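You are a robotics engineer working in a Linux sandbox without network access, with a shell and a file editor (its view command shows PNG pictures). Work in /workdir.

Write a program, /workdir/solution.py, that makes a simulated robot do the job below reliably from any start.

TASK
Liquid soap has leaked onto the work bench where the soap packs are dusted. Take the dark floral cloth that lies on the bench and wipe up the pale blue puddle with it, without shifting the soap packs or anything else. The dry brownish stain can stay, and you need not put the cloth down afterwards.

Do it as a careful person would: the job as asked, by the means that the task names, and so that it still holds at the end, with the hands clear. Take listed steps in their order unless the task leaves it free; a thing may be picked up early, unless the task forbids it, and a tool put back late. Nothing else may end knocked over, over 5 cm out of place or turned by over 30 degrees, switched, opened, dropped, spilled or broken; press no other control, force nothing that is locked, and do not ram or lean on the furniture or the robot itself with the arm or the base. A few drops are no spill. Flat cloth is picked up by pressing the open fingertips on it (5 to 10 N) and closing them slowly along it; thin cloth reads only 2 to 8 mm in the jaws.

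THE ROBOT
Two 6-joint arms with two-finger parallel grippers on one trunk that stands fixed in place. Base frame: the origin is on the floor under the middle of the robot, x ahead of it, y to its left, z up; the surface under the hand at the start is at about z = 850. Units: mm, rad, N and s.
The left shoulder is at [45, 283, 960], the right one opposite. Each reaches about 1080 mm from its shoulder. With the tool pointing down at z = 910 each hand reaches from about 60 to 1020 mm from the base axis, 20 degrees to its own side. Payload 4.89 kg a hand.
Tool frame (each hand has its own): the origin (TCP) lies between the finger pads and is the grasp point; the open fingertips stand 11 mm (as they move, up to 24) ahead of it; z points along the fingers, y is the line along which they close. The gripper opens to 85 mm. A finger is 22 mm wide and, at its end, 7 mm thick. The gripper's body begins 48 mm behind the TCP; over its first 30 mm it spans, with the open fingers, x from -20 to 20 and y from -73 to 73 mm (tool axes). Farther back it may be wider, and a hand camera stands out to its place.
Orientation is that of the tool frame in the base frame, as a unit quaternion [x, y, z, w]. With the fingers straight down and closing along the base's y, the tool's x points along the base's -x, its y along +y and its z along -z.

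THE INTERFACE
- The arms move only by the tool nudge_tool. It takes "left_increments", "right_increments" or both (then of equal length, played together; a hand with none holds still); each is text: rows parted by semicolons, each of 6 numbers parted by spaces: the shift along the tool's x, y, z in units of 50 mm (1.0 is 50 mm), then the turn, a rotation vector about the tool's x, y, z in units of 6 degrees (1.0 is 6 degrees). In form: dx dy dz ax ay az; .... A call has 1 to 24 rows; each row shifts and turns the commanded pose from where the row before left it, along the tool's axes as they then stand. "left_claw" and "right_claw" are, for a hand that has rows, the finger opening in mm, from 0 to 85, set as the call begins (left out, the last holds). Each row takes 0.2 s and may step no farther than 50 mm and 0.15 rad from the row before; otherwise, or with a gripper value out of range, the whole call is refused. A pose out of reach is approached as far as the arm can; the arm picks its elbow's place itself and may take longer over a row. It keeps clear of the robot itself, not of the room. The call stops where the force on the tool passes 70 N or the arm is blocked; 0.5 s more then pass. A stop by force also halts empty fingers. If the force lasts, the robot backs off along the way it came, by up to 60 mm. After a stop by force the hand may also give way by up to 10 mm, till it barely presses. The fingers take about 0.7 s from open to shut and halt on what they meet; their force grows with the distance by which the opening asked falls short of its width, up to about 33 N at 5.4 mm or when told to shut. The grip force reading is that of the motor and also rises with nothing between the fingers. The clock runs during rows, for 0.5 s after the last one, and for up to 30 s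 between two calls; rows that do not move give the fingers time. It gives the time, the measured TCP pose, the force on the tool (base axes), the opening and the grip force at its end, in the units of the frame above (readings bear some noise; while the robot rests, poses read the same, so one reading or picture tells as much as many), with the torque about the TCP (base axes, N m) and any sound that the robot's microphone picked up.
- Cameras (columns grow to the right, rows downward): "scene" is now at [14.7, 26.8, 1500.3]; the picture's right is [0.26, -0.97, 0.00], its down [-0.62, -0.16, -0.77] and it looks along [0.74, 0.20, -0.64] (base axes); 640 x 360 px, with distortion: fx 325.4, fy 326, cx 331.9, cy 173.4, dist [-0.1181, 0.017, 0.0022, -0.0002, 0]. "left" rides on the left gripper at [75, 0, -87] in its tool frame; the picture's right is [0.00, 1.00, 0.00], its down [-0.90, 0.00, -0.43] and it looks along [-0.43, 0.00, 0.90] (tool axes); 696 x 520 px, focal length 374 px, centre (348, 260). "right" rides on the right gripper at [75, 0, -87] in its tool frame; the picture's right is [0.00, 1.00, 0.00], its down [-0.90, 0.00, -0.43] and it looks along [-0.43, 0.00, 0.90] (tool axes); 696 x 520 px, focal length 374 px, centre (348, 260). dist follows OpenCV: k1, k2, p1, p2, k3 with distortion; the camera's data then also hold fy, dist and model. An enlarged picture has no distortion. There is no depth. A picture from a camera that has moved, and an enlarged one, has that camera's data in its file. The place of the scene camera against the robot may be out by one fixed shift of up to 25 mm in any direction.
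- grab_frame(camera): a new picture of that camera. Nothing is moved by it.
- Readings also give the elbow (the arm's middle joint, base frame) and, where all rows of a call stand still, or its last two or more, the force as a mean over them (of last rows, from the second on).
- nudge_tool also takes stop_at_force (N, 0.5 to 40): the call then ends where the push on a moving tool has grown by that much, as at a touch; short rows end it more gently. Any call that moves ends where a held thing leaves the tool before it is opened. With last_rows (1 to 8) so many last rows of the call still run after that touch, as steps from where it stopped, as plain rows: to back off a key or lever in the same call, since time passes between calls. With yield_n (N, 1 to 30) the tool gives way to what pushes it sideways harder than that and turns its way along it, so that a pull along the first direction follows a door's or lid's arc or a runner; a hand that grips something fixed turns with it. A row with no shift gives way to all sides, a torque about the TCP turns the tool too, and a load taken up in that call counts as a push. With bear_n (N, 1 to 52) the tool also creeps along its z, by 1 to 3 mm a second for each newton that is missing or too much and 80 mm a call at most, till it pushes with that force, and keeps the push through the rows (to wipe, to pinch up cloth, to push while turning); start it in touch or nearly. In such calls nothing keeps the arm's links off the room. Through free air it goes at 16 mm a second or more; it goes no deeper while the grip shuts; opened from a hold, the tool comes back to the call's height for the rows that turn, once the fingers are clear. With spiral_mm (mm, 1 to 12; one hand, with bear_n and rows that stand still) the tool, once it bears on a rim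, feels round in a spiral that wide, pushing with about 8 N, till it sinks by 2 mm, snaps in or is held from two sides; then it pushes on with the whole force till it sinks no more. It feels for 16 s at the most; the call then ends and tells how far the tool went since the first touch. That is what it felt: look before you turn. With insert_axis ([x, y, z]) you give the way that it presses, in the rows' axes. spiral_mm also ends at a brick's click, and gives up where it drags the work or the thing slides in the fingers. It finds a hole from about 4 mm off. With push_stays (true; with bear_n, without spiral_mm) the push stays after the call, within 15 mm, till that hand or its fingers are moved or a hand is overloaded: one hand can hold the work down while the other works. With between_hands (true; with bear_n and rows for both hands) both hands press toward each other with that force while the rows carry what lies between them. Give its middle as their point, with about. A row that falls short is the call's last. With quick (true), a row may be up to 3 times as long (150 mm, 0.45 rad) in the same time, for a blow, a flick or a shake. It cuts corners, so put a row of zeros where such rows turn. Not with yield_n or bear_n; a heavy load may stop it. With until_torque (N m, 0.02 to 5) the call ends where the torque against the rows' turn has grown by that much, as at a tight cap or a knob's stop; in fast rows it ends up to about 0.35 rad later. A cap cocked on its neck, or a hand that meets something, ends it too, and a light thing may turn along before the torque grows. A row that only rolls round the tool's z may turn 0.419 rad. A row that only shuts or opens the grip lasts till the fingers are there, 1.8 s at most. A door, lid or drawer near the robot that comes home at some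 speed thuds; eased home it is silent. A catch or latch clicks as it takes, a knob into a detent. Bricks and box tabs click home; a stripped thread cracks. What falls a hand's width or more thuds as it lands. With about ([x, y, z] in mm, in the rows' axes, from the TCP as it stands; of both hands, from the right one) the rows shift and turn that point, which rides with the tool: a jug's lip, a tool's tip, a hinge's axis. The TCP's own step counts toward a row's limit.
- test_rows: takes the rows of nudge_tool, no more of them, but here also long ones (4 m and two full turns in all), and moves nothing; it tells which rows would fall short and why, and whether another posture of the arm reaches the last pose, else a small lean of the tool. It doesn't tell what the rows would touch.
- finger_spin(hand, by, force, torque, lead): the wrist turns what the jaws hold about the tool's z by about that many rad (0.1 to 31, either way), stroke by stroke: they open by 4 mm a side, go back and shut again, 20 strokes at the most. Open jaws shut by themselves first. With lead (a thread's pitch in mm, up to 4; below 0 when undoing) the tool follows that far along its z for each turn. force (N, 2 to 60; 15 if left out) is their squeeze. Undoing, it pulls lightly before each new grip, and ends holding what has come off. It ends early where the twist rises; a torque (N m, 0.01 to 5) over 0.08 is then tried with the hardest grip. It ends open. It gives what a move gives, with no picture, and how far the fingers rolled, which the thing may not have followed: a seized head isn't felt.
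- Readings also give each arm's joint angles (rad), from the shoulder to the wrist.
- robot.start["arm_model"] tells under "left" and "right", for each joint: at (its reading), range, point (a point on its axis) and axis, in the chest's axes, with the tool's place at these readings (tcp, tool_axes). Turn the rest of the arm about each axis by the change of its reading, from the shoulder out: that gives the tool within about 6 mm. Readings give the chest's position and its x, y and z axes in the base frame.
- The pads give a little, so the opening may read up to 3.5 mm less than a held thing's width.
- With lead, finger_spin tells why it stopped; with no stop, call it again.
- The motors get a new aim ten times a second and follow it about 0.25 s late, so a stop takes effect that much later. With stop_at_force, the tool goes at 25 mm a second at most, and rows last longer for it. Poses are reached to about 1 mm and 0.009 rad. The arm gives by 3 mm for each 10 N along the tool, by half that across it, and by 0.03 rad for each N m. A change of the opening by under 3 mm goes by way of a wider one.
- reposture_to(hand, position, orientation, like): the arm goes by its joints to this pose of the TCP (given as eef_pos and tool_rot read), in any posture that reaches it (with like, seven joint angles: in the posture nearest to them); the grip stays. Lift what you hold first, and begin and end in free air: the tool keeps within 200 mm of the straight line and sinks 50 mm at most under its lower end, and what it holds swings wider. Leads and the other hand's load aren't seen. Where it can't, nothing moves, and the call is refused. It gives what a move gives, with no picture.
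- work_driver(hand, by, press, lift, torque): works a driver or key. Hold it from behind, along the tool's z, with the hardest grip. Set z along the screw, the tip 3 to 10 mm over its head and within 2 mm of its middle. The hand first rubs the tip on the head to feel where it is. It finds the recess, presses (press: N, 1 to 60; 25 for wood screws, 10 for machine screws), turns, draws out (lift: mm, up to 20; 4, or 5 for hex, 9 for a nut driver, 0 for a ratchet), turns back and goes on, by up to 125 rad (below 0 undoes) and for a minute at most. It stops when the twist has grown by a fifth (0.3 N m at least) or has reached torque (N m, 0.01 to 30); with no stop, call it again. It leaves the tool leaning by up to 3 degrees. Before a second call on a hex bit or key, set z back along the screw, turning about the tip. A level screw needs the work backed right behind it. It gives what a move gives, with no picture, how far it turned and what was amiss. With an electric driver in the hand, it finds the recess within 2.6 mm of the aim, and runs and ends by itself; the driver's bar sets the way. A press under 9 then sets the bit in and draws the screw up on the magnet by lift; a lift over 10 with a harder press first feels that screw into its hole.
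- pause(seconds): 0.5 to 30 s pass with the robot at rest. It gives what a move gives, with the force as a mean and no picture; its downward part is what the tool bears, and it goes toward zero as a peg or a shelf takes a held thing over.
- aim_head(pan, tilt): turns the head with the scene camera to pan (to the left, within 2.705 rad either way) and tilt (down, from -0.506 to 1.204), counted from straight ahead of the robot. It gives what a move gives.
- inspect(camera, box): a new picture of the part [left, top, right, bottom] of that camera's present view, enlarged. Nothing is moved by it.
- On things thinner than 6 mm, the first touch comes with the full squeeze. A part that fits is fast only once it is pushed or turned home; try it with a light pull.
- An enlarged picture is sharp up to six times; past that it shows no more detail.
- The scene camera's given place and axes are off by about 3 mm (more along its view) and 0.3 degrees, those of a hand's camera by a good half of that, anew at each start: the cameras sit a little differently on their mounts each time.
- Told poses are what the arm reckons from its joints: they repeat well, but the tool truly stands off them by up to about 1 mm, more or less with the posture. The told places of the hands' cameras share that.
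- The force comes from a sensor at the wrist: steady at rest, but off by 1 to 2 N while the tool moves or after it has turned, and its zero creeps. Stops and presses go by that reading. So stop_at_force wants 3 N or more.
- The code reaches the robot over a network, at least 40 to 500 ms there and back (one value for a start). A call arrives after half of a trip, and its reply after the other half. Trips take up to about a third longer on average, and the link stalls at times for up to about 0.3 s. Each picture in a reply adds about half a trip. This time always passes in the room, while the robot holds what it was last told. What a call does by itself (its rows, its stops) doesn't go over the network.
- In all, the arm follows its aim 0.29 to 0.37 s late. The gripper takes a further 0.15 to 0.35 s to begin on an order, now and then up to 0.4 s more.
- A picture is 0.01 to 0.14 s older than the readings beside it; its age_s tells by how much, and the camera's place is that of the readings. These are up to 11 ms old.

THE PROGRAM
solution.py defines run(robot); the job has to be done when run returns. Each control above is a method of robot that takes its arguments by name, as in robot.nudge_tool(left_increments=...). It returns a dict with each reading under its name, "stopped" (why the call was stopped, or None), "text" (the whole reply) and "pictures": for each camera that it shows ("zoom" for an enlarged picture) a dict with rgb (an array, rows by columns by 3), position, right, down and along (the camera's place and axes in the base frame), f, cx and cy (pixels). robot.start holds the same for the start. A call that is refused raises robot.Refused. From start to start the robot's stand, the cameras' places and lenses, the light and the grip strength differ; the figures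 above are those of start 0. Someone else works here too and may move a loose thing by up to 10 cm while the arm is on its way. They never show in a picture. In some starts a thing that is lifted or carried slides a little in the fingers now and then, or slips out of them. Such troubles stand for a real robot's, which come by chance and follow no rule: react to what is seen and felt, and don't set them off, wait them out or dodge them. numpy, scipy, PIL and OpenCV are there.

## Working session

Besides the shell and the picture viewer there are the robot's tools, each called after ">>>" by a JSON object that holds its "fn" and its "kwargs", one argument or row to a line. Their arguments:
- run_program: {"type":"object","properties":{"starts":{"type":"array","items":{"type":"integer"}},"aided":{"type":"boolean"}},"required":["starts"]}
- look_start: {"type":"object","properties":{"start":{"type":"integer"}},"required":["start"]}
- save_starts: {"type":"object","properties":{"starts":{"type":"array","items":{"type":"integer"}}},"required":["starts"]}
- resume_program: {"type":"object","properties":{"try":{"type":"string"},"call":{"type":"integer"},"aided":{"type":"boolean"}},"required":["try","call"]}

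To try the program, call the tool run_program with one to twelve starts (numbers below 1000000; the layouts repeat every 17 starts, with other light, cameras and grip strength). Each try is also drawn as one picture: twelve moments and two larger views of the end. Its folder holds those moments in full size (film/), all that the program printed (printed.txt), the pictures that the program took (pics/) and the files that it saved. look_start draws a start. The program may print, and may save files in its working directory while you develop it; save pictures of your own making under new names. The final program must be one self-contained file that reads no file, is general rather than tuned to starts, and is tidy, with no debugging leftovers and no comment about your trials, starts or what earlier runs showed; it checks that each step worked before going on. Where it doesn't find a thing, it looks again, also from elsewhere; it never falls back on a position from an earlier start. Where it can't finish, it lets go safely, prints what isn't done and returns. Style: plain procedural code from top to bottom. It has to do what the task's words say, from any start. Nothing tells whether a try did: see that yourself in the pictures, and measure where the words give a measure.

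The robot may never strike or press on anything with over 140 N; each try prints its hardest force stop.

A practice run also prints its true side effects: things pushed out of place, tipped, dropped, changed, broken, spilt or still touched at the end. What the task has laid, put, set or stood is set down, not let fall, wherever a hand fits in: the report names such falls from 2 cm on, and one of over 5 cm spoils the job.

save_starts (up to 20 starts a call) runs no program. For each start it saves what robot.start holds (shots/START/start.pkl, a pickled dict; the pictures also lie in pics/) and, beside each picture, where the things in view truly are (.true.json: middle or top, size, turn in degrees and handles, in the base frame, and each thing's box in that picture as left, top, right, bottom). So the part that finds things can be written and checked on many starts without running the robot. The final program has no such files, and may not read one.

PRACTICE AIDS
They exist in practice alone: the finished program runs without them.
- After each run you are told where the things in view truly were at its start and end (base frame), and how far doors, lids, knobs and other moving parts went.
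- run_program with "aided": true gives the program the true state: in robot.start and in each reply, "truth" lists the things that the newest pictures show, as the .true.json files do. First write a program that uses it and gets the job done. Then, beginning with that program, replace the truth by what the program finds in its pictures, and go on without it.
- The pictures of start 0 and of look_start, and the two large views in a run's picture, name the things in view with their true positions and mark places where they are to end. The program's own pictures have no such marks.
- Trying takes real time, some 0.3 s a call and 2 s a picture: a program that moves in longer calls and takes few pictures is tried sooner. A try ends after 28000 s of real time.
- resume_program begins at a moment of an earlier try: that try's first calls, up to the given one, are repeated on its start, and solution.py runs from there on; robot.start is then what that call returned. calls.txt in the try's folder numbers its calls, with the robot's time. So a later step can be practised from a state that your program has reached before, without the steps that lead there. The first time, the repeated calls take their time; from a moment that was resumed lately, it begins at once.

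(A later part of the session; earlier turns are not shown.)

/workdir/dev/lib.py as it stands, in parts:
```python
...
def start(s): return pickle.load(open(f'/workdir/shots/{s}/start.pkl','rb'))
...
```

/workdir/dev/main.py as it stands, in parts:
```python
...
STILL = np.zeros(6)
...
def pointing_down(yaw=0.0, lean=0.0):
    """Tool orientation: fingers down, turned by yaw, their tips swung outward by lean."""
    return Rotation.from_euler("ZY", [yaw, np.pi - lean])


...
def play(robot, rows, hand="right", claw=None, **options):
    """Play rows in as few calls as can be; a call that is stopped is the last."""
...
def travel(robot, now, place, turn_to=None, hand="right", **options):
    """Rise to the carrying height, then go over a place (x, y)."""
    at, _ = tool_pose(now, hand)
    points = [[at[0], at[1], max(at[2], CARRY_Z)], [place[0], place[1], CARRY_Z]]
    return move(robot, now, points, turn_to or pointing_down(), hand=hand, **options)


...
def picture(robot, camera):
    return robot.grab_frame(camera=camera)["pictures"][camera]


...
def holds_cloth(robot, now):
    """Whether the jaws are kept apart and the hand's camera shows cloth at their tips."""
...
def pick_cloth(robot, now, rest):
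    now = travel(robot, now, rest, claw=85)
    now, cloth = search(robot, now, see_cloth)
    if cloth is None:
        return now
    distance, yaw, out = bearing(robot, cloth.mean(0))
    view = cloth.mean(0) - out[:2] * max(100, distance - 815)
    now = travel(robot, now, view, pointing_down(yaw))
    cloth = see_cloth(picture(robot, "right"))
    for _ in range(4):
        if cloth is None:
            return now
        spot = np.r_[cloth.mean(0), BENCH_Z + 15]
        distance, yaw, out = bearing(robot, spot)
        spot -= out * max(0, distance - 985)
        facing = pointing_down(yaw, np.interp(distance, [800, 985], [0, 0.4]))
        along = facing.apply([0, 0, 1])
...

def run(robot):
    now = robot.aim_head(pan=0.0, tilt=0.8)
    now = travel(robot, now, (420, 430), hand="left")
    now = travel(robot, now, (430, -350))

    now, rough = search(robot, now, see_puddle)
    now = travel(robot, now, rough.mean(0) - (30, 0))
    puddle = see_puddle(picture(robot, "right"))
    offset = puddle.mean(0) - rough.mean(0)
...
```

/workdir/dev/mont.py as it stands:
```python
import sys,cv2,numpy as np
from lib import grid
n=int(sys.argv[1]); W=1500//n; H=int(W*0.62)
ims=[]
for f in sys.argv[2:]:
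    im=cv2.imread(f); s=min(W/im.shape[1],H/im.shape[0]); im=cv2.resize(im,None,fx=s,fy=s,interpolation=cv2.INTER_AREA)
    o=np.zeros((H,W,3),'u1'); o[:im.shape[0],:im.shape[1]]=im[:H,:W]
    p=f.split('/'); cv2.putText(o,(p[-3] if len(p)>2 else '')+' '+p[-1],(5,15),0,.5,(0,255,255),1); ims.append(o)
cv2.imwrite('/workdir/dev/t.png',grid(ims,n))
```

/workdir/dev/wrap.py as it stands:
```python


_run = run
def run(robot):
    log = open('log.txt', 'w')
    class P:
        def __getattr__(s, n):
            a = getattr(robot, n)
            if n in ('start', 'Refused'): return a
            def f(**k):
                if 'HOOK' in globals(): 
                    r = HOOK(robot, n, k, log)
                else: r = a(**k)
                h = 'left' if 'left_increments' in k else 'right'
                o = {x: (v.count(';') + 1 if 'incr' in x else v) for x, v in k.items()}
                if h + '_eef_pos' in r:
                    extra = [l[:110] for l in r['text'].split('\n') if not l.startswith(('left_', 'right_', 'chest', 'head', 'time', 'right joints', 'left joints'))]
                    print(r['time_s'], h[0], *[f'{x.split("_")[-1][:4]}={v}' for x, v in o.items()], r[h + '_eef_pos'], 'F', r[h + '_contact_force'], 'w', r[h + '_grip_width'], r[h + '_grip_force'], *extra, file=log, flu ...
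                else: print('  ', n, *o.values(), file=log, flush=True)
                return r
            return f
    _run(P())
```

>>> {"fn": "run_program", "kwargs": {
  "starts": [6,7,8,9,10,11]
}}

```text
start 6: the program ran to its end; ended at 115 s after 55 calls; force stops 0; side effects: none; picture: runs/007_start6/film.png
truly, at the start (base frame, mm): spare floral cloth middle [915.0, -46.0, 854.0], its own corners [[1028.0, -151.0, 855.0], [1017.0, 61.0, 856.0], [817.0, 54.0, 853.0], [829.0, -159.0, 853.0]], 100% lying open; dusty rose soap pack middle [680.0, 95.0, 879.0], turned 90.0 degrees; dusty lemon soap pack middle [690.0, -20.0, 878.0], turned 90.0 degrees; sticky herbal soap pack middle [680.0, -280.0, 878.0], turned 90.0 degrees; wad of shrink film middle [800.0, 153.0, 855.0], its own corners [[783.0, 142.0, 850.0], [818.0, 184.0, 858.0], [827.0, 162.0, 859.0], [775.0, 122.0, 852.0]], 24% lying open; dusty aqua soap pack middle [670.0, -150.0, 878.0], turned 90.0 degrees; spray bottle middle [890.0, 150.0, 985.0], turned 160.0 degrees; spray bottle trigger middle [924.0, 138.0, 1075.0], turned to -0.0 degrees (shut 0.0, open 20.0); shelf care card middle [620.0, -470.0, 850.0], turned -90.0 degrees; kitchen scale tare button middle [864.0, -325.0, 869.0], slid to -0.0 (shut 0.0, open 2.0); plastic crate middle [860.0, 380.0, 935.0], turned -180.0 degrees; herbal soap pack middle [850.0, 380.0, 890.0], turned -180.0 degrees; scan key middle [800.0, -520.0, 879.0], slid to -0.0 (shut 0.0, open 2.0); self-inking stamp middle [620.0, -620.0, 894.0], turned -90.0 degrees; stamp's sprung foot middle [620.0, -620.0, 869.0], slid to -0.0 (shut 0.0, open 12.0); kitchen scale middle [950.0, -270.0, 859.0], turned -90.0 degrees
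truly, at the end (base frame, mm): spare floral cloth middle [443.0, -293.0, 869.0], its own corners [[470.0, -370.0, 855.0], [485.0, -282.0, 855.0], [415.0, -272.0, 853.0], [391.0, -382.0, 853.0]], 31% lying open; shelf care card middle [620.0, -470.0, 850.0], turned -90.0 degrees; sticky herbal soap pack middle [680.0, -280.0, 878.0], turned 90.0 degrees; self-inking stamp middle [620.0, -620.0, 894.0], turned -90.0 degrees; stamp's sprung foot middle [620.0, -620.0, 869.0], slid to -0.0 (shut 0.0, open 12.0); dusty aqua soap pack middle [670.0, -150.0, 878.0], turned 90.0 degrees; scan key middle [800.0, -520.0, 879.0], slid to -0.0 (shut 0.0, open 2.0); kitchen scale tare button middle [864.0, -325.0, 869.0], slid to -0.0 (shut 0.0, open 2.0)
truly, parts that move: spray bottle trigger turns from 0 (shut) to 20 (open) degrees: -0 at the start, -0 to -0 on the way, -0 at the end; kitchen scale tare button slides from 0 (shut) to 2 (open) mm: -0 at the start, -0 to -0 on the way, -0 at the end; scan key slides from 0 (shut) to 2 (open) mm: -0 at the start, -0 to -0 on the way, -0 at the end; stamp's sprung foot slides from 0 (shut) to 12 (open) mm: -0 at the start, -0 to -0 on the way, -0 at the end
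offset [-29.   4.] wet 8907 [np.int64(8907)]
offset [-29.   4.] wet 62 [np.int64(62)]
offset [-29.   4.] wet 0 []

start 7: the program ran to its end; ended at 105 s after 46 calls; force stops 0; side effects: none; picture: runs/007_start7/film.png
truly, at the start (base frame, mm): spare floral cloth middle [865.0, 54.0, 854.0], its own corners [[978.0, -52.0, 855.0], [967.0, 160.0, 856.0], [767.0, 154.0, 853.0], [779.0, -59.0, 853.0]], 100% lying open; sticky herbal soap pack middle [630.0, -180.0, 878.0], turned 90.0 degrees; dusty aqua soap pack middle [620.0, -50.0, 878.0], turned 90.0 degrees; dusty rose soap pack middle [630.0, 195.0, 879.0], turned 90.0 degrees; kitchen scale tare button middle [814.0, -225.0, 869.0], slid to -0.0 (shut 0.0, open 2.0); shelf care card middle [570.0, -370.0, 850.0], turned -90.0 degrees; dusty lemon soap pack middle [640.0, 80.0, 878.0], turned 90.0 degrees; scan key middle [750.0, -420.0, 879.0], slid to -0.0 (shut 0.0, open 2.0); wad of shrink film middle [750.0, 253.0, 855.0], its own corners [[733.0, 241.0, 850.0], [768.0, 284.0, 858.0], [777.0, 262.0, 859.0], [725.0, 222.0, 852.0]], 24% lying open; kitchen scale middle [900.0, -170.0, 859.0], turned -90.0 degrees; spray bottle middle [840.0, 250.0, 985.0], turned 160.0 degrees; spray bottle trigger middle [874.0, 237.0, 1075.0], turned to -0.0 degrees (shut 0.0, open 20.0); self-inking stamp middle [570.0, -520.0, 894.0], turned -90.0 degrees; price checker middle [838.0, -420.0, 950.0], turned 90.0 degrees; stamp's sprung foot middle [570.0, -520.0, 869.0], slid to -0.0 (shut 0.0, open 12.0); plastic crate middle [810.0, 480.0, 935.0], turned -180.0 degrees
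truly, at the end (base frame, mm): spare floral cloth middle [390.0, -167.0, 864.0], its own corners [[364.0, -262.0, 856.0], [456.0, -225.0, 856.0], [385.0, -178.0, 853.0], [273.0, -137.0, 859.0]], 43% lying open; shelf care card middle [570.0, -370.0, 850.0], turned -90.0 degrees; sticky herbal soap pack middle [630.0, -180.0, 878.0], turned 90.0 degrees; self-inking stamp middle [570.0, -520.0, 894.0], turned -90.0 degrees; stamp's sprung foot middle [570.0, -520.0, 869.0], slid to -0.0 (shut 0.0, open 12.0); dusty aqua soap pack middle [620.0, -50.0, 878.0], turned 90.0 degrees; dusty rose soap pack middle [630.0, 195.0, 879.0], turned 90.0 degrees; scan key middle [750.0, -420.0, 879.0], slid to -0.0 (shut 0.0, open 2.0); herbal soap pack middle [800.0, 480.0, 890.0], turned 180.0 degrees; plastic crate middle [810.0, 480.0, 935.0], turned -180.0 degrees; wad of shrink film middle [750.0, 253.0, 855.0], its own corners [[733.0, 241.0, 850.0], [768.0, 284.0, 858.0], [777.0, 262.0, 859.0], [725.0, 222.0, 852.0]], 24% lying open; kitchen scale tare button middle [814.0, -225.0, 869.0], slid to -0.0 (shut 0.0, open 2.0)
truly, parts that move: kitchen scale tare button slides from 0 (shut) to 2 (open) mm: -0 at the start, -0 to -0 on the way, -0 at the end; scan key slides from 0 (shut) to 2 (open) mm: -0 at the start, -0 to -0 on the way, -0 at the end; spray bottle trigger turns from 0 (shut) to 20 (open) degrees: -0 at the start, -0 to -0 on the way, -0 at the end; stamp's sprung foot slides from 0 (shut) to 12 (open) mm: -0 at the start, -0 to -0 on the way, -0 at the end
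offset [-20. -11.] wet 8849 [np.int64(8849)]
offset [-20. -11.] wet 4 []

start 8: the program ran to its end; ended at 118 s after 55 calls; force stops 0; side effects: none; picture: runs/007_start8/film.png
truly, at the start (base frame, mm): spare floral cloth middle [865.0, 4.0, 854.0], its own corners [[978.0, -102.0, 855.0], [967.0, 110.0, 856.0], [767.0, 104.0, 853.0], [779.0, -109.0, 853.0]], 100% lying open; dusty rose soap pack middle [630.0, 145.0, 879.0], turned 90.0 degrees; sticky herbal soap pack middle [630.0, -230.0, 878.0], turned 90.0 degrees; spray bottle trigger middle [874.0, 187.0, 1075.0], turned to -0.0 degrees (shut 0.0, open 20.0); spray bottle middle [840.0, 200.0, 985.0], turned 160.0 degrees; wad of shrink film middle [750.0, 203.0, 855.0], its own corners [[733.0, 191.0, 850.0], [768.0, 234.0, 858.0], [777.0, 212.0, 859.0], [725.0, 172.0, 852.0]], 24% lying open; dusty aqua soap pack middle [620.0, -100.0, 878.0], turned 90.0 degrees; plastic crate middle [810.0, 430.0, 935.0], turned -180.0 degrees; herbal soap pack middle [800.0, 430.0, 890.0], turned 180.0 degrees; dusty lemon soap pack middle [640.0, 30.0, 878.0], turned 90.0 degrees; shelf care card middle [570.0, -420.0, 850.0], turned -90.0 degrees; kitchen scale tare button middle [814.0, -275.0, 869.0], slid to -0.0 (shut 0.0, open 2.0); aqua soap pack middle [900.0, 430.0, 890.0], turned -180.0 degrees; scan key middle [750.0, -470.0, 879.0], slid to -0.0 (shut 0.0, open 2.0); self-inking stamp middle [570.0, -570.0, 894.0], turned -90.0 degrees; kitchen scale middle [900.0, -220.0, 859.0], turned -90.0 degrees
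truly, at the end (base frame, mm): spare floral cloth middle [397.0, -244.0, 868.0], its own corners [[435.0, -312.0, 856.0], [447.0, -250.0, 857.0], [377.0, -233.0, 853.0], [342.0, -328.0, 853.0]], 32% lying open; shelf care card middle [570.0, -420.0, 850.0], turned -90.0 degrees; sticky herbal soap pack middle [630.0, -230.0, 878.0], turned 90.0 degrees; self-inking stamp middle [570.0, -570.0, 894.0], turned -90.0 degrees; stamp's sprung foot middle [570.0, -570.0, 869.0], slid to -0.0 (shut 0.0, open 12.0); dusty aqua soap pack middle [620.0, -100.0, 878.0], turned 90.0 degrees; scan key middle [750.0, -470.0, 879.0], slid to -0.0 (shut 0.0, open 2.0); dusty rose soap pack middle [630.0, 145.0, 879.0], turned 90.0 degrees; herbal soap pack middle [800.0, 430.0, 890.0], turned 180.0 degrees; plastic crate middle [810.0, 430.0, 935.0], turned -180.0 degrees; kitchen scale tare button middle [814.0, -275.0, 869.0], slid to -0.0 (shut 0.0, open 2.0)
truly, parts that move: spray bottle trigger turns from 0 (shut) to 20 (open) degrees: -0 at the start, -0 to -0 on the way, -0 at the end; kitchen scale tare button slides from 0 (shut) to 2 (open) mm: -0 at the start, -0 to -0 on the way, -0 at the end; scan key slides from 0 (shut) to 2 (open) mm: -0 at the start, -0 to -0 on the way, -0 at the end; stamp's sprung foot slides from 0 (shut) to 12 (open) mm: -0 at the start, -0 to -0 on the way, -0 at the end
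offset [ 4. 14.] wet 8891 [np.int64(8891)]
offset [ 4. 14.] wet 163 [np.int64(163)]
offset [ 4. 14.] wet 0 []

start 9: the program ran to its end; ended at 136 s after 59 calls; force stops 0; side effects: none; picture: runs/007_start9/film.png
truly, at the start (base frame, mm): spare floral cloth middle [915.0, -46.0, 854.0], its own corners [[1028.0, -152.0, 855.0], [1017.0, 60.0, 856.0], [817.0, 54.0, 853.0], [829.0, -159.0, 853.0]], 100% lying open; shelf care card middle [620.0, -470.0, 850.0], turned -90.0 degrees; sticky herbal soap pack middle [680.0, -280.0, 878.0], turned 90.0 degrees; scan key middle [800.0, -520.0, 879.0], slid to -0.0 (shut 0.0, open 2.0); self-inking stamp middle [620.0, -620.0, 894.0], turned -90.0 degrees; stamp's sprung foot middle [620.0, -620.0, 869.0], slid to -0.0 (shut 0.0, open 12.0); dusty rose soap pack middle [680.0, 95.0, 879.0], turned 90.0 degrees; kitchen scale tare button middle [864.0, -325.0, 869.0], slid to -0.0 (shut 0.0, open 2.0); dusty aqua soap pack middle [670.0, -150.0, 878.0], turned 90.0 degrees; dusty lemon soap pack middle [690.0, -20.0, 878.0], turned 90.0 degrees; price checker middle [888.0, -520.0, 950.0], turned 90.0 degrees; wad of shrink film middle [800.0, 153.0, 855.0], its own corners [[783.0, 141.0, 850.0], [818.0, 184.0, 858.0], [827.0, 162.0, 859.0], [775.0, 122.0, 852.0]], 24% lying open; spray bottle trigger middle [924.0, 137.0, 1075.0], turned to -0.0 degrees (shut 0.0, open 20.0); spray bottle middle [890.0, 150.0, 985.0], turned 160.0 degrees; kitchen scale middle [950.0, -270.0, 859.0], turned -90.0 degrees; print key middle [736.0, -810.0, 956.0], slid to -0.0 (shut 0.0, open 2.0)
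truly, at the end (base frame, mm): spare floral cloth middle [448.0, -289.0, 869.0], its own corners [[483.0, -339.0, 862.0], [513.0, -305.0, 857.0], [429.0, -287.0, 852.0], [377.0, -358.0, 852.0]], 31% lying open; shelf care card middle [620.0, -470.0, 850.0], turned -90.0 degrees; sticky herbal soap pack middle [680.0, -280.0, 878.0], turned 90.0 degrees; self-inking stamp middle [620.0, -620.0, 894.0], turned -90.0 degrees; stamp's sprung foot middle [620.0, -620.0, 869.0], slid to -0.0 (shut 0.0, open 12.0); dusty aqua soap pack middle [670.0, -150.0, 878.0], turned 90.0 degrees; scan key middle [800.0, -520.0, 879.0], slid to -0.0 (shut 0.0, open 2.0); kitchen scale tare button middle [864.0, -325.0, 869.0], slid to -0.0 (shut 0.0, open 2.0)
truly, parts that move: scan key slides from 0 (shut) to 2 (open) mm: -0 at the start, -0 to -0 on the way, -0 at the end; stamp's sprung foot slides from 0 (shut) to 12 (open) mm: -0 at the start, -0 to -0 on the way, -0 at the end; kitchen scale tare button slides from 0 (shut) to 2 (open) mm: -0 at the start, -0 to -0 on the way, -0 at the end; spray bottle trigger turns from 0 (shut) to 20 (open) degrees: -0 at the start, -0 to -0 on the way, -0 at the end; print key slides from 0 (shut) to 2 (open) mm: -0 at the start, -0 to -0 on the way, -0 at the end
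offset [ 3. 16.] wet 9045 [np.int64(9045)]
offset [ 3. 16.] wet 116 [np.int64(84), np.int64(32)]
offset [ 3. 16.] wet 0 []

start 10: the program ran to its end; ended at 136 s after 59 calls; force stops 0; side effects: none; picture: runs/007_start10/film.png
truly, at the start (base frame, mm): spare floral cloth middle [865.0, 54.0, 854.0], its own corners [[978.0, -52.0, 855.0], [967.0, 160.0, 856.0], [767.0, 154.0, 853.0], [779.0, -59.0, 853.0]], 100% lying open; sticky herbal soap pack middle [630.0, -180.0, 878.0], turned 90.0 degrees; shelf care card middle [570.0, -370.0, 850.0], turned -90.0 degrees; dusty aqua soap pack middle [620.0, -50.0, 878.0], turned 90.0 degrees; scan key middle [750.0, -420.0, 879.0], slid to -0.0 (shut 0.0, open 2.0); kitchen scale tare button middle [814.0, -225.0, 869.0], slid to -0.0 (shut 0.0, open 2.0); dusty rose soap pack middle [630.0, 195.0, 879.0], turned 90.0 degrees; self-inking stamp middle [570.0, -520.0, 894.0], turned -90.0 degrees; stamp's sprung foot middle [570.0, -520.0, 869.0], slid to -0.0 (shut 0.0, open 12.0); price checker middle [838.0, -420.0, 950.0], turned 90.0 degrees; dusty lemon soap pack middle [640.0, 80.0, 878.0], turned 90.0 degrees; spray bottle trigger middle [874.0, 237.0, 1075.0], turned to -0.0 degrees (shut 0.0, open 20.0); wad of shrink film middle [750.0, 253.0, 855.0], its own corners [[733.0, 241.0, 850.0], [768.0, 284.0, 858.0], [777.0, 262.0, 859.0], [725.0, 222.0, 852.0]], 24% lying open; kitchen scale middle [900.0, -170.0, 859.0], turned -90.0 degrees; spray bottle middle [840.0, 250.0, 985.0], turned 160.0 degrees; plastic crate middle [810.0, 480.0, 935.0], turned -180.0 degrees
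truly, at the end (base frame, mm): spare floral cloth middle [394.0, -185.0, 868.0], its own corners [[424.0, -249.0, 856.0], [427.0, -193.0, 852.0], [371.0, -193.0, 852.0], [329.0, -262.0, 853.0]], 31% lying open; shelf care card middle [570.0, -370.0, 850.0], turned -90.0 degrees; sticky herbal soap pack middle [630.0, -180.0, 878.0], turned 90.0 degrees; self-inking stamp middle [570.0, -520.0, 894.0], turned -90.0 degrees; stamp's sprung foot middle [570.0, -520.0, 869.0], slid to -0.0 (shut 0.0, open 12.0); dusty aqua soap pack middle [620.0, -50.0, 878.0], turned 90.0 degrees; dusty rose soap pack middle [630.0, 195.0, 879.0], turned 90.0 degrees; scan key middle [750.0, -420.0, 879.0], slid to -0.0 (shut 0.0, open 2.0); herbal soap pack middle [800.0, 480.0, 890.0], turned 180.0 degrees; plastic crate middle [810.0, 480.0, 935.0], turned -180.0 degrees; wad of shrink film middle [750.0, 253.0, 855.0], its own corners [[733.0, 241.0, 850.0], [768.0, 284.0, 858.0], [777.0, 262.0, 859.0], [725.0, 222.0, 852.0]], 24% lying open; kitchen scale tare button middle [814.0, -225.0, 869.0], slid to -0.0 (shut 0.0, open 2.0)
truly, parts that move: scan key slides from 0 (shut) to 2 (open) mm: -0 at the start, -0 to -0 on the way, -0 at the end; kitchen scale tare button slides from 0 (shut) to 2 (open) mm: -0 at the start, -0 to -0 on the way, -0 at the end; stamp's sprung foot slides from 0 (shut) to 12 (open) mm: -0 at the start, -0 to -0 on the way, -0 at the end; spray bottle trigger turns from 0 (shut) to 20 (open) degrees: -0 at the start, -0 to -0 on the way, -0 at the end
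offset [11.  7.] wet 8678 [np.int64(8678)]
offset [11.  7.] wet 72 [np.int64(64), np.int64(8)]
offset [11.  7.] wet 0 []

start 11: the program ran to its end; ended at 115 s after 55 calls; force stops 0; side effects: none; picture: runs/007_start11/film.png
truly, at the start (base frame, mm): spare floral cloth middle [865.0, 4.0, 854.0], its own corners [[978.0, -102.0, 855.0], [967.0, 110.0, 856.0], [767.0, 104.0, 853.0], [779.0, -109.0, 853.0]], 100% lying open; sticky herbal soap pack middle [630.0, -230.0, 878.0], turned 90.0 degrees; shelf care card middle [570.0, -420.0, 850.0], turned -90.0 degrees; dusty rose soap pack middle [630.0, 145.0, 879.0], turned 90.0 degrees; dusty aqua soap pack middle [620.0, -100.0, 878.0], turned 90.0 degrees; dusty lemon soap pack middle [640.0, 30.0, 878.0], turned 90.0 degrees; self-inking stamp middle [570.0, -570.0, 894.0], turned -90.0 degrees; stamp's sprung foot middle [570.0, -570.0, 869.0], slid to -0.0 (shut 0.0, open 12.0); kitchen scale tare button middle [814.0, -275.0, 869.0], slid to -0.0 (shut 0.0, open 2.0); wad of shrink film middle [750.0, 203.0, 855.0], its own corners [[733.0, 191.0, 850.0], [768.0, 234.0, 858.0], [777.0, 212.0, 859.0], [725.0, 172.0, 852.0]], 24% lying open; spray bottle middle [840.0, 200.0, 985.0], turned 160.0 degrees; price checker middle [838.0, -470.0, 950.0], turned 90.0 degrees; kitchen scale middle [900.0, -220.0, 859.0], turned -90.0 degrees
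truly, at the end (base frame, mm): spare floral cloth middle [399.0, -220.0, 866.0], its own corners [[415.0, -299.0, 857.0], [452.0, -233.0, 856.0], [354.0, -278.0, 856.0], [363.0, -254.0, 857.0]], 34% lying open; shelf care card middle [570.0, -420.0, 850.0], turned -90.0 degrees; sticky herbal soap pack middle [630.0, -230.0, 878.0], turned 90.0 degrees; self-inking stamp middle [570.0, -570.0, 894.0], turned -90.0 degrees; stamp's sprung foot middle [570.0, -570.0, 869.0], slid to -0.0 (shut 0.0, open 12.0); dusty aqua soap pack middle [620.0, -100.0, 878.0], turned 90.0 degrees; scan key middle [750.0, -470.0, 879.0], slid to -0.0 (shut 0.0, open 2.0); dusty rose soap pack middle [630.0, 145.0, 879.0], turned 90.0 degrees; herbal soap pack middle [800.0, 430.0, 890.0], turned 180.0 degrees; plastic crate middle [810.0, 430.0, 935.0], turned -180.0 degrees; kitchen scale tare button middle [814.0, -275.0, 869.0], slid to -0.0 (shut 0.0, open 2.0)
truly, parts that move: stamp's sprung foot slides from 0 (shut) to 12 (open) mm: -0 at the start, -0 to -0 on the way, -0 at the end; kitchen scale tare button slides from 0 (shut) to 2 (open) mm: -0 at the start, -0 to -0 on the way, -0 at the end; scan key slides from 0 (shut) to 2 (open) mm: -0 at the start, -0 to -0 on the way, -0 at the end; spray bottle trigger turns from 0 (shut) to 20 (open) degrees: -0 at the start, -0 to -0 on the way, -0 at the end
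offset [-1.  4.] wet 8836 [np.int64(8836)]
offset [-1.  4.] wet 45 [np.int64(43)]
offset [-1.  4.] wet 0 []
```

```bash
cd /workdir; cut -c1-170 runs/007_start6/log.txt; python3 dev/mont.py 4 runs/007_start{6,8,9,10,11,7}/pics/*zoom.png
```

```text
1.3 r pan=0.0 tilt=0.8 [610.2, -304.9, 1140.1] F [0.2, 0.0, 0.4] w 85.1 0.0
4.2 l incr=11 [420.0, 430.8, 1084.5] F [-0.1, 0.1, 0.0] w 85.1 0.0
6.2 r incr=7 [430.6, -350.3, 1084.7] F [0.5, 0.0, 0.5] w 85.1 0.0
   grab_frame scene
8.9 r incr=9 [476.8, -102.7, 1084.6] F [0.3, -0.3, -0.6] w 85.1 0.0
   grab_frame right
12.0 r claw=85 incr=10 [477.7, -386.7, 1084.6] F [0.2, 0.8, 0.1] w 85.1 0.1
   grab_frame scene
15.6 r incr=14 [812.4, -106.6, 1085.4] F [0.3, 0.9, -0.4] w 85.1 0.0
   grab_frame right
17.3 r incr=4 [880.9, -58.4, 989.2] F [0.5, 0.0, -0.7] w 85.1 0.1
   grab_frame right
18.6 r incr=2 [899.3, -50.9, 922.1] F [0.2, 0.2, 0.5] w 85.1 0.1
22.0 r forc=4 incr=17 [915.8, -43.4, 866.2] F [0.8, -0.1, 1.4] w 85.1 1.7 stopped in row 15 (right hand): the force on the tool changed by as much as was asked; the comma
23.1 r n=7 incr=2 [915.8, -43.4, 865.7] F [0.2, 0.5, 5.8] w 85.1 0.8
29.2 r n=7 claw=0 incr=3 [913.7, -44.2, 878.5] F [2.2, 0.6, 7.6] w 6.7 8.8
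32.3 r incr=12 [846.7, -73.9, 1079.8] F [0.9, 0.3, -1.7] w 6.3 8.0
35.9 r incr=15 [476.7, -384.5, 1084.9] F [0.1, 0.6, -0.8] w 6.3 7.5
   grab_frame right
   grab_frame scene
   inspect scene [266, 160, 483, 265]
38.1 r incr=5 [481.7, -265.7, 1085.4] F [-0.5, -0.3, -1.0] w 6.3 8.0
41.5 r incr=14 [481.3, -215.5, 915.4] F [-0.8, 0.3, -0.2] w 6.3 7.3
44.1 r forc=4 incr=16 [481.0, -215.2, 887.3] F [0.2, -0.4, 3.0] w 6.3 7.9 stopped in row 10 (right hand): the force on the tool changed by as much as was asked; the comma
49.4 r n=6 incr=23 [481.9, -90.1, 885.6] F [0.7, -3.1, 5.3] w 6.3 7.5
54.5 r n=6 incr=22 [482.5, 31.1, 885.8] F [0.5, -3.0, 5.9] w 6.3 7.1
56.1 r n=6 incr=5 [517.3, 42.8, 885.8] F [-2.1, -0.9, 6.1] w 6.3 7.9
60.3 r n=6 incr=17 [519.0, -88.3, 885.4] F [0.5, 2.6, 5.3] w 6.3 8.2
64.2 r n=6 incr=16 [520.4, -214.0, 885.6] F [0.1, 2.0, 5.5] w 6.3 7.8
66.8 r n=6 incr=10 [445.3, -216.1, 885.3] F [3.6, 0.3, 6.7] w 6.3 7.8
70.9 r n=6 incr=17 [443.4, -83.1, 885.6] F [0.2, -3.0, 5.8] w 6.3 7.6
75.0 r n=6 incr=17 [441.5, 51.3, 885.4] F [0.4, -3.4, 6.1] w 6.3 7.9
79.6 r incr=19 [479.7, -385.7, 1081.2] F [-0.2, 1.2, -0.2] w 6.3 7.4
   grab_frame right
   grab_frame scene
   inspect scene [266, 160, 483, 265]
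83.1 r incr=12 [462.8, -12.1, 1084.7] F [0.2, -0.7, 0.1] w 6.3 7.7
86.3 r incr=13 [464.1, 37.0, 914.4] F [0.6, -0.1, 0.7] w 6.3 6.7
88.6 r forc=4 incr=15 [464.1, 37.0, 892.0] F [0.2, 1.0, 2.4] w 6.3 7.7 stopped in row 8 (right hand): the force on the tool changed by as much as was asked; the commanded
91.8 r n=6 incr=13 [464.7, 105.1, 889.2] F [-0.4, -2.8, 4.8] w 6.3 8.0
95.1 r n=6 incr=13 [464.1, 174.4, 888.6] F [-0.1, -3.3, 4.9] w 6.3 8.3
100.4 r incr=23 [476.3, -387.2, 1079.6] F [0.1, 0.0, -0.3] w 6.3 7.4
   grab_frame right
   grab_frame scene
   inspect scene [266, 160, 483, 265]
102.1 r incr=3 [448.2, -326.1, 1085.2] F [0.8, -0.9, -0.6] w 6.3 7.6
105.6 r incr=14 [448.1, -275.4, 914.9] F [-0.2, 1.0, -0.5] w 6.3 7.8
107.7 r forc=4 incr=15 [448.9, -275.2, 892.2] F [0.1, -0.6, 2.4] w 6.3 7.3 stopped in row 8 (right hand): the force on the tool changed by as much as was asked; the comma
108.6 r incr=1 [448.9, -275.3, 895.5] F [-0.9, -0.1, 0.3] w 6.3 6.8
110.7 r claw=70 incr=3 [448.8, -275.1, 895.8] F [-1.2, 0.0, 0.1] w 70.7 0.1
112.6 r incr=6 [448.3, -275.1, 955.4] F [-0.1, -0.6, 0.3] w 70.7 0.0
114.8 r incr=8 [477.2, -386.5, 1084.9] F [-0.3, -0.5, -0.3] w 70.7 0.0
   grab_frame scene
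   inspect scene [266, 160, 483, 265]
   grab_frame right
```

View /workdir/dev/t.png

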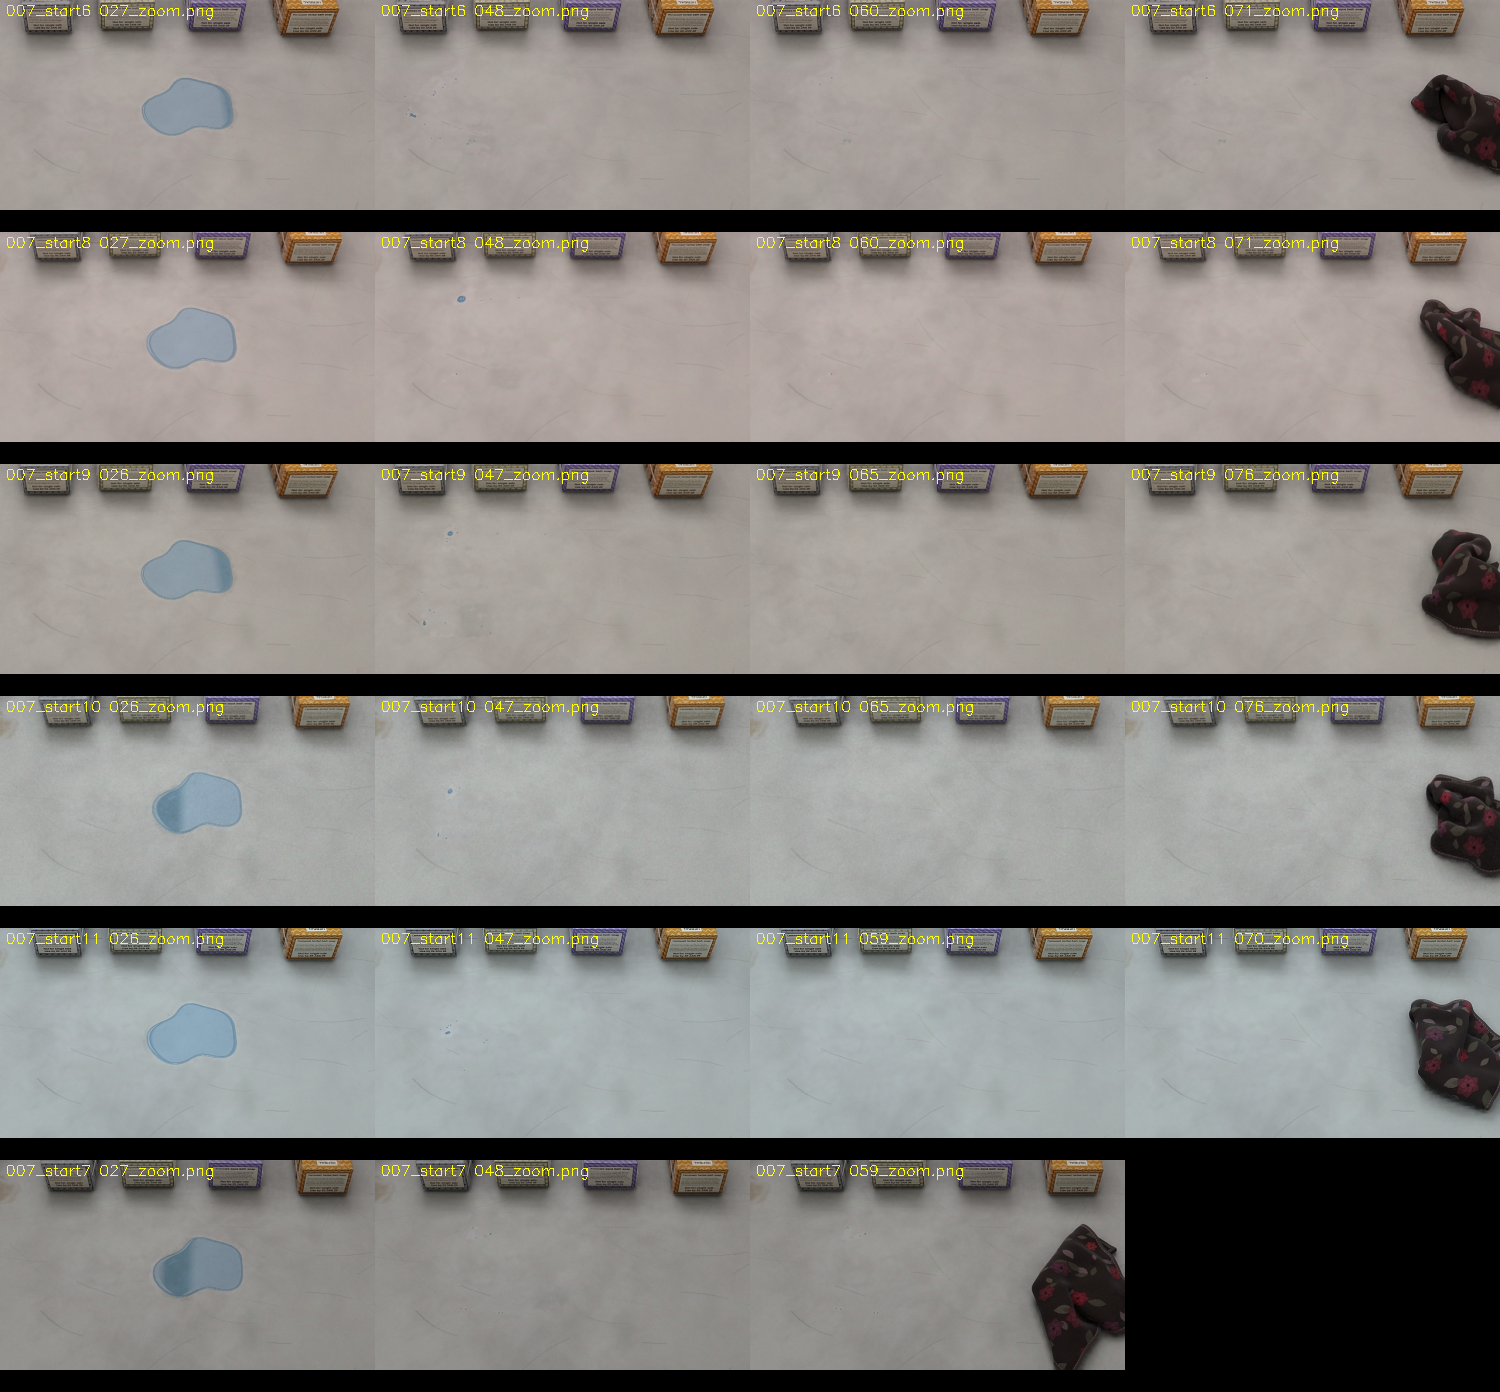

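```bash
cd /workdir; cp dev/main.py dev/main_v1.py; python3 - <<'E'
s=open('dev/main.py').read()
s=s.replace('''    now = travel(robot, now, view, pointing_down(yaw))
''','''    side = np.array([-out[1], out[0]])
    now = travel(robot, now, view - 30 * side, pointing_down(yaw))
    picture(robot, "right")
    now = travel(robot, now, view, pointing_down(yaw))
''')
s=s[:s.index('def run(robot)')]+'''
DROP=[]
def HOOK(robot,n,k,log):
    a=getattr(robot,n)
    last=globals().get('LAST')
    if n=='nudge_tool' and DROP and last and 1<last['right_grip_width']<30 and last['right_eef_pos'][2]>1050 and 'right_claw' not in k:
        now=travel(robot,last,DROP.pop(0))
        play(robot,[STILL]*2,claw=25); r=play(robot,[STILL]*2,claw=0); r['stopped']='dropped'
    else: r=a(**k)
    if 'right_eef_pos' in r: globals()['LAST']=r
    if n=='grab_frame': print([(t['centre'],t['top_z']) for t in r['truth'] if 'cloth' in t['name']],file=log,end='')
    return r
def run(robot):
    c=np.array([t for t in robot.start['truth'] if 'lemon' in t['name']][0]['centre'][:2])-[690,-20]
    case={661:0}.get(0,int(round(robot.start['left_eef_pos'][0]*10)))
    plans={5077:[(780,-110),(680,-160)],5791:[(740,-150),(600,-260)],5838:[(690,-200),(850,-70)],5248:[(650,-235),(500,-340)]}
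    DROP.extend(np.array(p)+c for p in plans[case])
    now = robot.aim_head(pan=0.0, tilt=0.8)
    now = travel(robot, now, (420, 430), hand="left")
    for i in range(5):
        more=len(DROP)
        now=pick_cloth(robot,now,np.array((477,-385))+c)
        if not more and holds_cloth(robot,now): break
    print('picks',i+1,len(DROP),holds_cloth(robot,now))
'''
open('solution.py','w').write(s+open('dev/wrap.py').read())
E
```

```text
(no output)
```

>>> {"fn": "run_program", "kwargs": {
  "starts": [12,13,14,15],
  "aided": true
}}

```text
start 12: the program ran to its end; ended at 96 s after 50 calls; force stops 0; side effects: bench cloth is still touched; bench cloth was laid on the spill, not wiped over it; picture: runs/008_start12/film.png
truly, at the start (base frame, mm): spare floral cloth middle [865.0, 54.0, 854.0], its own corners [[978.0, -52.0, 855.0], [967.0, 160.0, 856.0], [767.0, 154.0, 853.0], [779.0, -59.0, 853.0]], 100% lying open; sticky herbal soap pack middle [630.0, -180.0, 878.0], turned 90.0 degrees; dusty aqua soap pack middle [620.0, -50.0, 878.0], turned 90.0 degrees; shelf care card middle [570.0, -370.0, 850.0], turned -90.0 degrees; dusty rose soap pack middle [630.0, 195.0, 879.0], turned 90.0 degrees; kitchen scale tare button middle [814.0, -225.0, 869.0], slid to -0.0 (shut 0.0, open 2.0); dusty lemon soap pack middle [640.0, 80.0, 878.0], turned 90.0 degrees; scan key middle [750.0, -420.0, 879.0], slid to -0.0 (shut 0.0, open 2.0); kitchen scale middle [900.0, -170.0, 859.0], turned -90.0 degrees; self-inking stamp middle [570.0, -520.0, 894.0], turned -90.0 degrees; spray bottle trigger middle [874.0, 237.0, 1075.0], turned to -0.0 degrees (shut 0.0, open 20.0); wad of shrink film middle [750.0, 253.0, 855.0], its own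 corners [[733.0, 241.0, 850.0], [768.0, 284.0, 858.0], [777.0, 262.0, 859.0], [725.0, 222.0, 852.0]], 24% lying open; spray bottle middle [840.0, 250.0, 985.0], turned 160.0 degrees; stamp's sprung foot middle [570.0, -520.0, 869.0], slid to -0.0 (shut 0.0, open 12.0); price checker middle [838.0, -420.0, 950.0], turned 90.0 degrees
truly, at the end (base frame, mm): spare floral cloth middle [411.0, -285.0, 1051.0], its own corners [[398.0, -291.0, 1054.0], [474.0, -270.0, 990.0], [360.0, -244.0, 1058.0], [389.0, -238.0, 1010.0]], 19% lying open; shelf care card middle [570.0, -370.0, 850.0], turned -90.0 degrees; sticky herbal soap pack middle [630.0, -180.0, 878.0], turned 90.0 degrees; self-inking stamp middle [570.0, -520.0, 894.0], turned -90.0 degrees; stamp's sprung foot middle [570.0, -520.0, 869.0], slid to -0.0 (shut 0.0, open 12.0); dusty aqua soap pack middle [620.0, -50.0, 878.0], turned 90.0 degrees; dusty rose soap pack middle [630.0, 195.0, 879.0], turned 90.0 degrees; herbal soap pack middle [800.0, 480.0, 890.0], turned 180.0 degrees; plastic crate middle [810.0, 480.0, 935.0], turned -180.0 degrees; wad of shrink film middle [750.0, 253.0, 855.0], its own corners [[733.0, 241.0, 850.0], [768.0, 284.0, 858.0], [777.0, 262.0, 859.0], [725.0, 222.0, 852.0]], 24% lying open
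truly, parts that move: kitchen scale tare button slides from 0 (shut) to 2 (open) mm: -0 at the start, -0 to -0 on the way, -0 at the end; scan key slides from 0 (shut) to 2 (open) mm: -0 at the start, -0 to -0 on the way, -0 at the end; spray bottle trigger turns from 0 (shut) to 20 (open) degrees: -0 at the start, -0 to -0 on the way, -0 at the end; stamp's sprung foot slides from 0 (shut) to 12 (open) mm: -0 at the start, -0 to -0 on the way, -0 at the end
picks 3 0 True

start 13: the program ran to its end; ended at 91 s after 50 calls; force stops 0; side effects: bench cloth is still touched; bench cloth was laid on the spill, not wiped over it; picture: runs/008_start13/film.png
truly, at the start (base frame, mm): spare floral cloth middle [865.0, 4.0, 854.0], its own corners [[978.0, -102.0, 855.0], [967.0, 110.0, 856.0], [767.0, 104.0, 853.0], [779.0, -109.0, 853.0]], 100% lying open; dusty rose soap pack middle [630.0, 145.0, 879.0], turned 90.0 degrees; sticky herbal soap pack middle [630.0, -230.0, 878.0], turned 90.0 degrees; dusty aqua soap pack middle [620.0, -100.0, 878.0], turned 90.0 degrees; dusty lemon soap pack middle [640.0, 30.0, 878.0], turned 90.0 degrees; wad of shrink film middle [750.0, 203.0, 855.0], its own corners [[733.0, 191.0, 850.0], [768.0, 234.0, 858.0], [777.0, 212.0, 859.0], [725.0, 172.0, 852.0]], 24% lying open; spray bottle trigger middle [874.0, 187.0, 1075.0], turned to -0.0 degrees (shut 0.0, open 20.0); spray bottle middle [840.0, 200.0, 985.0], turned 160.0 degrees; shelf care card middle [570.0, -420.0, 850.0], turned -90.0 degrees; kitchen scale tare button middle [814.0, -275.0, 869.0], slid to -0.0 (shut 0.0, open 2.0); plastic crate middle [810.0, 430.0, 935.0], turned -180.0 degrees; herbal soap pack middle [800.0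, 430.0, 890.0], turned 180.0 degrees; scan key middle [750.0, -470.0, 879.0], slid to -0.0 (shut 0.0, open 2.0); self-inking stamp middle [570.0, -570.0, 894.0], turned -90.0 degrees; stamp's sprung foot middle [570.0, -570.0, 869.0], slid to -0.0 (shut 0.0, open 12.0); kitchen scale middle [900.0, -220.0, 859.0], turned -90.0 degrees
truly, at the end (base frame, mm): spare floral cloth middle [415.0, -335.0, 1052.0], its own corners [[441.0, -321.0, 1051.0], [456.0, -360.0, 1117.0], [423.0, -325.0, 1007.0], [393.0, -308.0, 973.0]], 20% lying open; shelf care card middle [570.0, -420.0, 850.0], turned -90.0 degrees; sticky herbal soap pack middle [631.0, -229.0, 878.0], turned 89.0 degrees; self-inking stamp middle [570.0, -570.0, 894.0], turned -90.0 degrees; stamp's sprung foot middle [570.0, -570.0, 869.0], slid to -0.0 (shut 0.0, open 12.0); dusty aqua soap pack middle [619.0, -100.0, 878.0], turned 90.0 degrees; scan key middle [750.0, -470.0, 879.0], slid to -0.0 (shut 0.0, open 2.0); dusty rose soap pack middle [630.0, 145.0, 879.0], turned 90.0 degrees; herbal soap pack middle [800.0, 430.0, 890.0], turned 180.0 degrees; plastic crate middle [810.0, 430.0, 935.0], turned -180.0 degrees
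truly, parts that move: spray bottle trigger turns from 0 (shut) to 20 (open) degrees: -0 at the start, -0 to -0 on the way, -0 at the end; kitchen scale tare button slides from 0 (shut) to 2 (open) mm: -0 at the start, -0 to -0 on the way, -0 at the end; scan key slides from 0 (shut) to 2 (open) mm: -0 at the start, -0 to -0 on the way, -0 at the end; stamp's sprung foot slides from 0 (shut) to 12 (open) mm: -0 at the start, -0 to -0 on the way, -0 at the end
picks 3 0 True

start 14: the program ran to its end; ended at 103 s after 50 calls; force stops 0; side effects: bench cloth is still touched; bench cloth was laid on the spill, not wiped over it; picture: runs/008_start14/film.png
truly, at the start (base frame, mm): spare floral cloth middle [865.0, 4.0, 854.0], its own corners [[978.0, -101.0, 855.0], [967.0, 111.0, 856.0], [767.0, 104.0, 853.0], [779.0, -109.0, 853.0]], 100% lying open; sticky herbal soap pack middle [630.0, -230.0, 878.0], turned 90.0 degrees; dusty rose soap pack middle [630.0, 145.0, 879.0], turned 90.0 degrees; shelf care card middle [570.0, -420.0, 850.0], turned -90.0 degrees; dusty lemon soap pack middle [640.0, 30.0, 878.0], turned 90.0 degrees; wad of shrink film middle [749.0, 203.0, 855.0], its own corners [[733.0, 192.0, 850.0], [768.0, 234.0, 858.0], [777.0, 212.0, 859.0], [725.0, 172.0, 852.0]], 24% lying open; scan key middle [750.0, -470.0, 879.0], slid to -0.0 (shut 0.0, open 2.0); dusty aqua soap pack middle [620.0, -100.0, 878.0], turned 90.0 degrees; kitchen scale tare button middle [814.0, -275.0, 869.0], slid to -0.0 (shut 0.0, open 2.0); spray bottle middle [840.0, 200.0, 985.0], turned 160.0 degrees; self-inking stamp middle [570.0, -570.0, 894.0], turned -90.0 degrees; spray bottle trigger middle [874.0, 188.0, 1075.0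], turned to -0.0 degrees (shut 0.0, open 20.0); stamp's sprung foot middle [570.0, -570.0, 869.0], slid to -0.0 (shut 0.0, open 12.0); price checker middle [838.0, -470.0, 950.0], turned 90.0 degrees; kitchen scale middle [900.0, -220.0, 859.0], turned -90.0 degrees; plastic crate middle [810.0, 430.0, 935.0], turned -180.0 degrees
truly, at the end (base frame, mm): spare floral cloth middle [421.0, -335.0, 1064.0], its own corners [[454.0, -326.0, 1057.0], [509.0, -325.0, 1013.0], [398.0, -311.0, 1027.0], [361.0, -310.0, 996.0]], 22% lying open; shelf care card middle [570.0, -420.0, 850.0], turned -90.0 degrees; sticky herbal soap pack middle [630.0, -230.0, 878.0], turned 90.0 degrees; self-inking stamp middle [570.0, -570.0, 894.0], turned -90.0 degrees; stamp's sprung foot middle [570.0, -570.0, 869.0], slid to -0.0 (shut 0.0, open 12.0); dusty aqua soap pack middle [618.0, -93.0, 878.0], turned 109.0 degrees; scan key middle [750.0, -470.0, 879.0], slid to -0.0 (shut 0.0, open 2.0); dusty rose soap pack middle [630.0, 145.0, 879.0], turned 90.0 degrees; herbal soap pack middle [800.0, 430.0, 890.0], turned -180.0 degrees; plastic crate middle [810.0, 430.0, 935.0], turned -180.0 degrees
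truly, parts that move: scan key slides from 0 (shut) to 2 (open) mm: -0 at the start, -0 to -0 on the way, -0 at the end; kitchen scale tare button slides from 0 (shut) to 2 (open) mm: -0 at the start, -0 to -0 on the way, -0 at the end; spray bottle trigger turns from 0 (shut) to 20 (open) degrees: -0 at the start, -0 to -0 on the way, -0 at the end; stamp's sprung foot slides from 0 (shut) to 12 (open) mm: -0 at the start, -0 to -0 on the way, -0 at the end
picks 3 0 True

start 15: the program ran to its end; ended at 79 s after 50 calls; force stops 0; side effects: bench cloth is still touched; bench cloth was laid on the spill, not wiped over it; picture: runs/008_start15/film.png
truly, at the start (base frame, mm): spare floral cloth middle [865.0, 4.0, 854.0], its own corners [[978.0, -102.0, 855.0], [967.0, 110.0, 856.0], [767.0, 104.0, 853.0], [779.0, -109.0, 853.0]], 100% lying open; sticky herbal soap pack middle [630.0, -230.0, 878.0], turned 90.0 degrees; dusty aqua soap pack middle [620.0, -100.0, 878.0], turned 90.0 degrees; dusty rose soap pack middle [630.0, 145.0, 879.0], turned 90.0 degrees; shelf care card middle [570.0, -420.0, 850.0], turned -90.0 degrees; dusty lemon soap pack middle [640.0, 30.0, 878.0], turned 90.0 degrees; spray bottle trigger middle [874.0, 187.0, 1075.0], turned to -0.0 degrees (shut 0.0, open 20.0); wad of shrink film middle [750.0, 203.0, 855.0], its own corners [[733.0, 191.0, 850.0], [768.0, 234.0, 858.0], [777.0, 212.0, 859.0], [725.0, 172.0, 852.0]], 24% lying open; spray bottle middle [840.0, 200.0, 985.0], turned 160.0 degrees; kitchen scale tare button middle [814.0, -275.0, 869.0], slid to -0.0 (shut 0.0, open 2.0); scan key middle [750.0, -470.0, 879.0], slid to -0.0 (shut 0.0, open 2.0); self-inking stamp middle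 [570.0, -570.0, 894.0], turned -90.0 degrees; stamp's sprung foot middle [570.0, -570.0, 869.0], slid to -0.0 (shut 0.0, open 12.0); plastic crate middle [810.0, 430.0, 935.0], turned -180.0 degrees; herbal soap pack middle [800.0, 430.0, 890.0], turned 180.0 degrees; kitchen scale middle [900.0, -220.0, 859.0], turned -90.0 degrees
truly, at the end (base frame, mm): spare floral cloth middle [432.0, -336.0, 1057.0], its own corners [[455.0, -343.0, 1032.0], [533.0, -338.0, 1025.0], [425.0, -334.0, 1057.0], [346.0, -332.0, 993.0]], 24% lying open; shelf care card middle [570.0, -420.0, 850.0], turned -90.0 degrees; sticky herbal soap pack middle [621.0, -215.0, 878.0], turned 93.0 degrees; self-inking stamp middle [570.0, -570.0, 894.0], turned -90.0 degrees; stamp's sprung foot middle [570.0, -570.0, 869.0], slid to -0.0 (shut 0.0, open 12.0); dusty aqua soap pack middle [631.0, -110.0, 878.0], turned 89.0 degrees; scan key middle [750.0, -470.0, 879.0], slid to -0.0 (shut 0.0, open 2.0); dusty rose soap pack middle [630.0, 145.0, 879.0], turned 90.0 degrees; herbal soap pack middle [800.0, 430.0, 890.0], turned 180.0 degrees; plastic crate middle [810.0, 430.0, 935.0], turned -180.0 degrees
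truly, parts that move: spray bottle trigger turns from 0 (shut) to 20 (open) degrees: -0 at the start, -0 to -0 on the way, -0 at the end; kitchen scale tare button slides from 0 (shut) to 2 (open) mm: -0 at the start, -0 to -0 on the way, -0 at the end; scan key slides from 0 (shut) to 2 (open) mm: -0 at the start, -0 to -0 on the way, -0 at the end; stamp's sprung foot slides from 0 (shut) to 12 (open) mm: -0 at the start, -0 to -0 on the way, -0 at the end
picks 3 0 True
```

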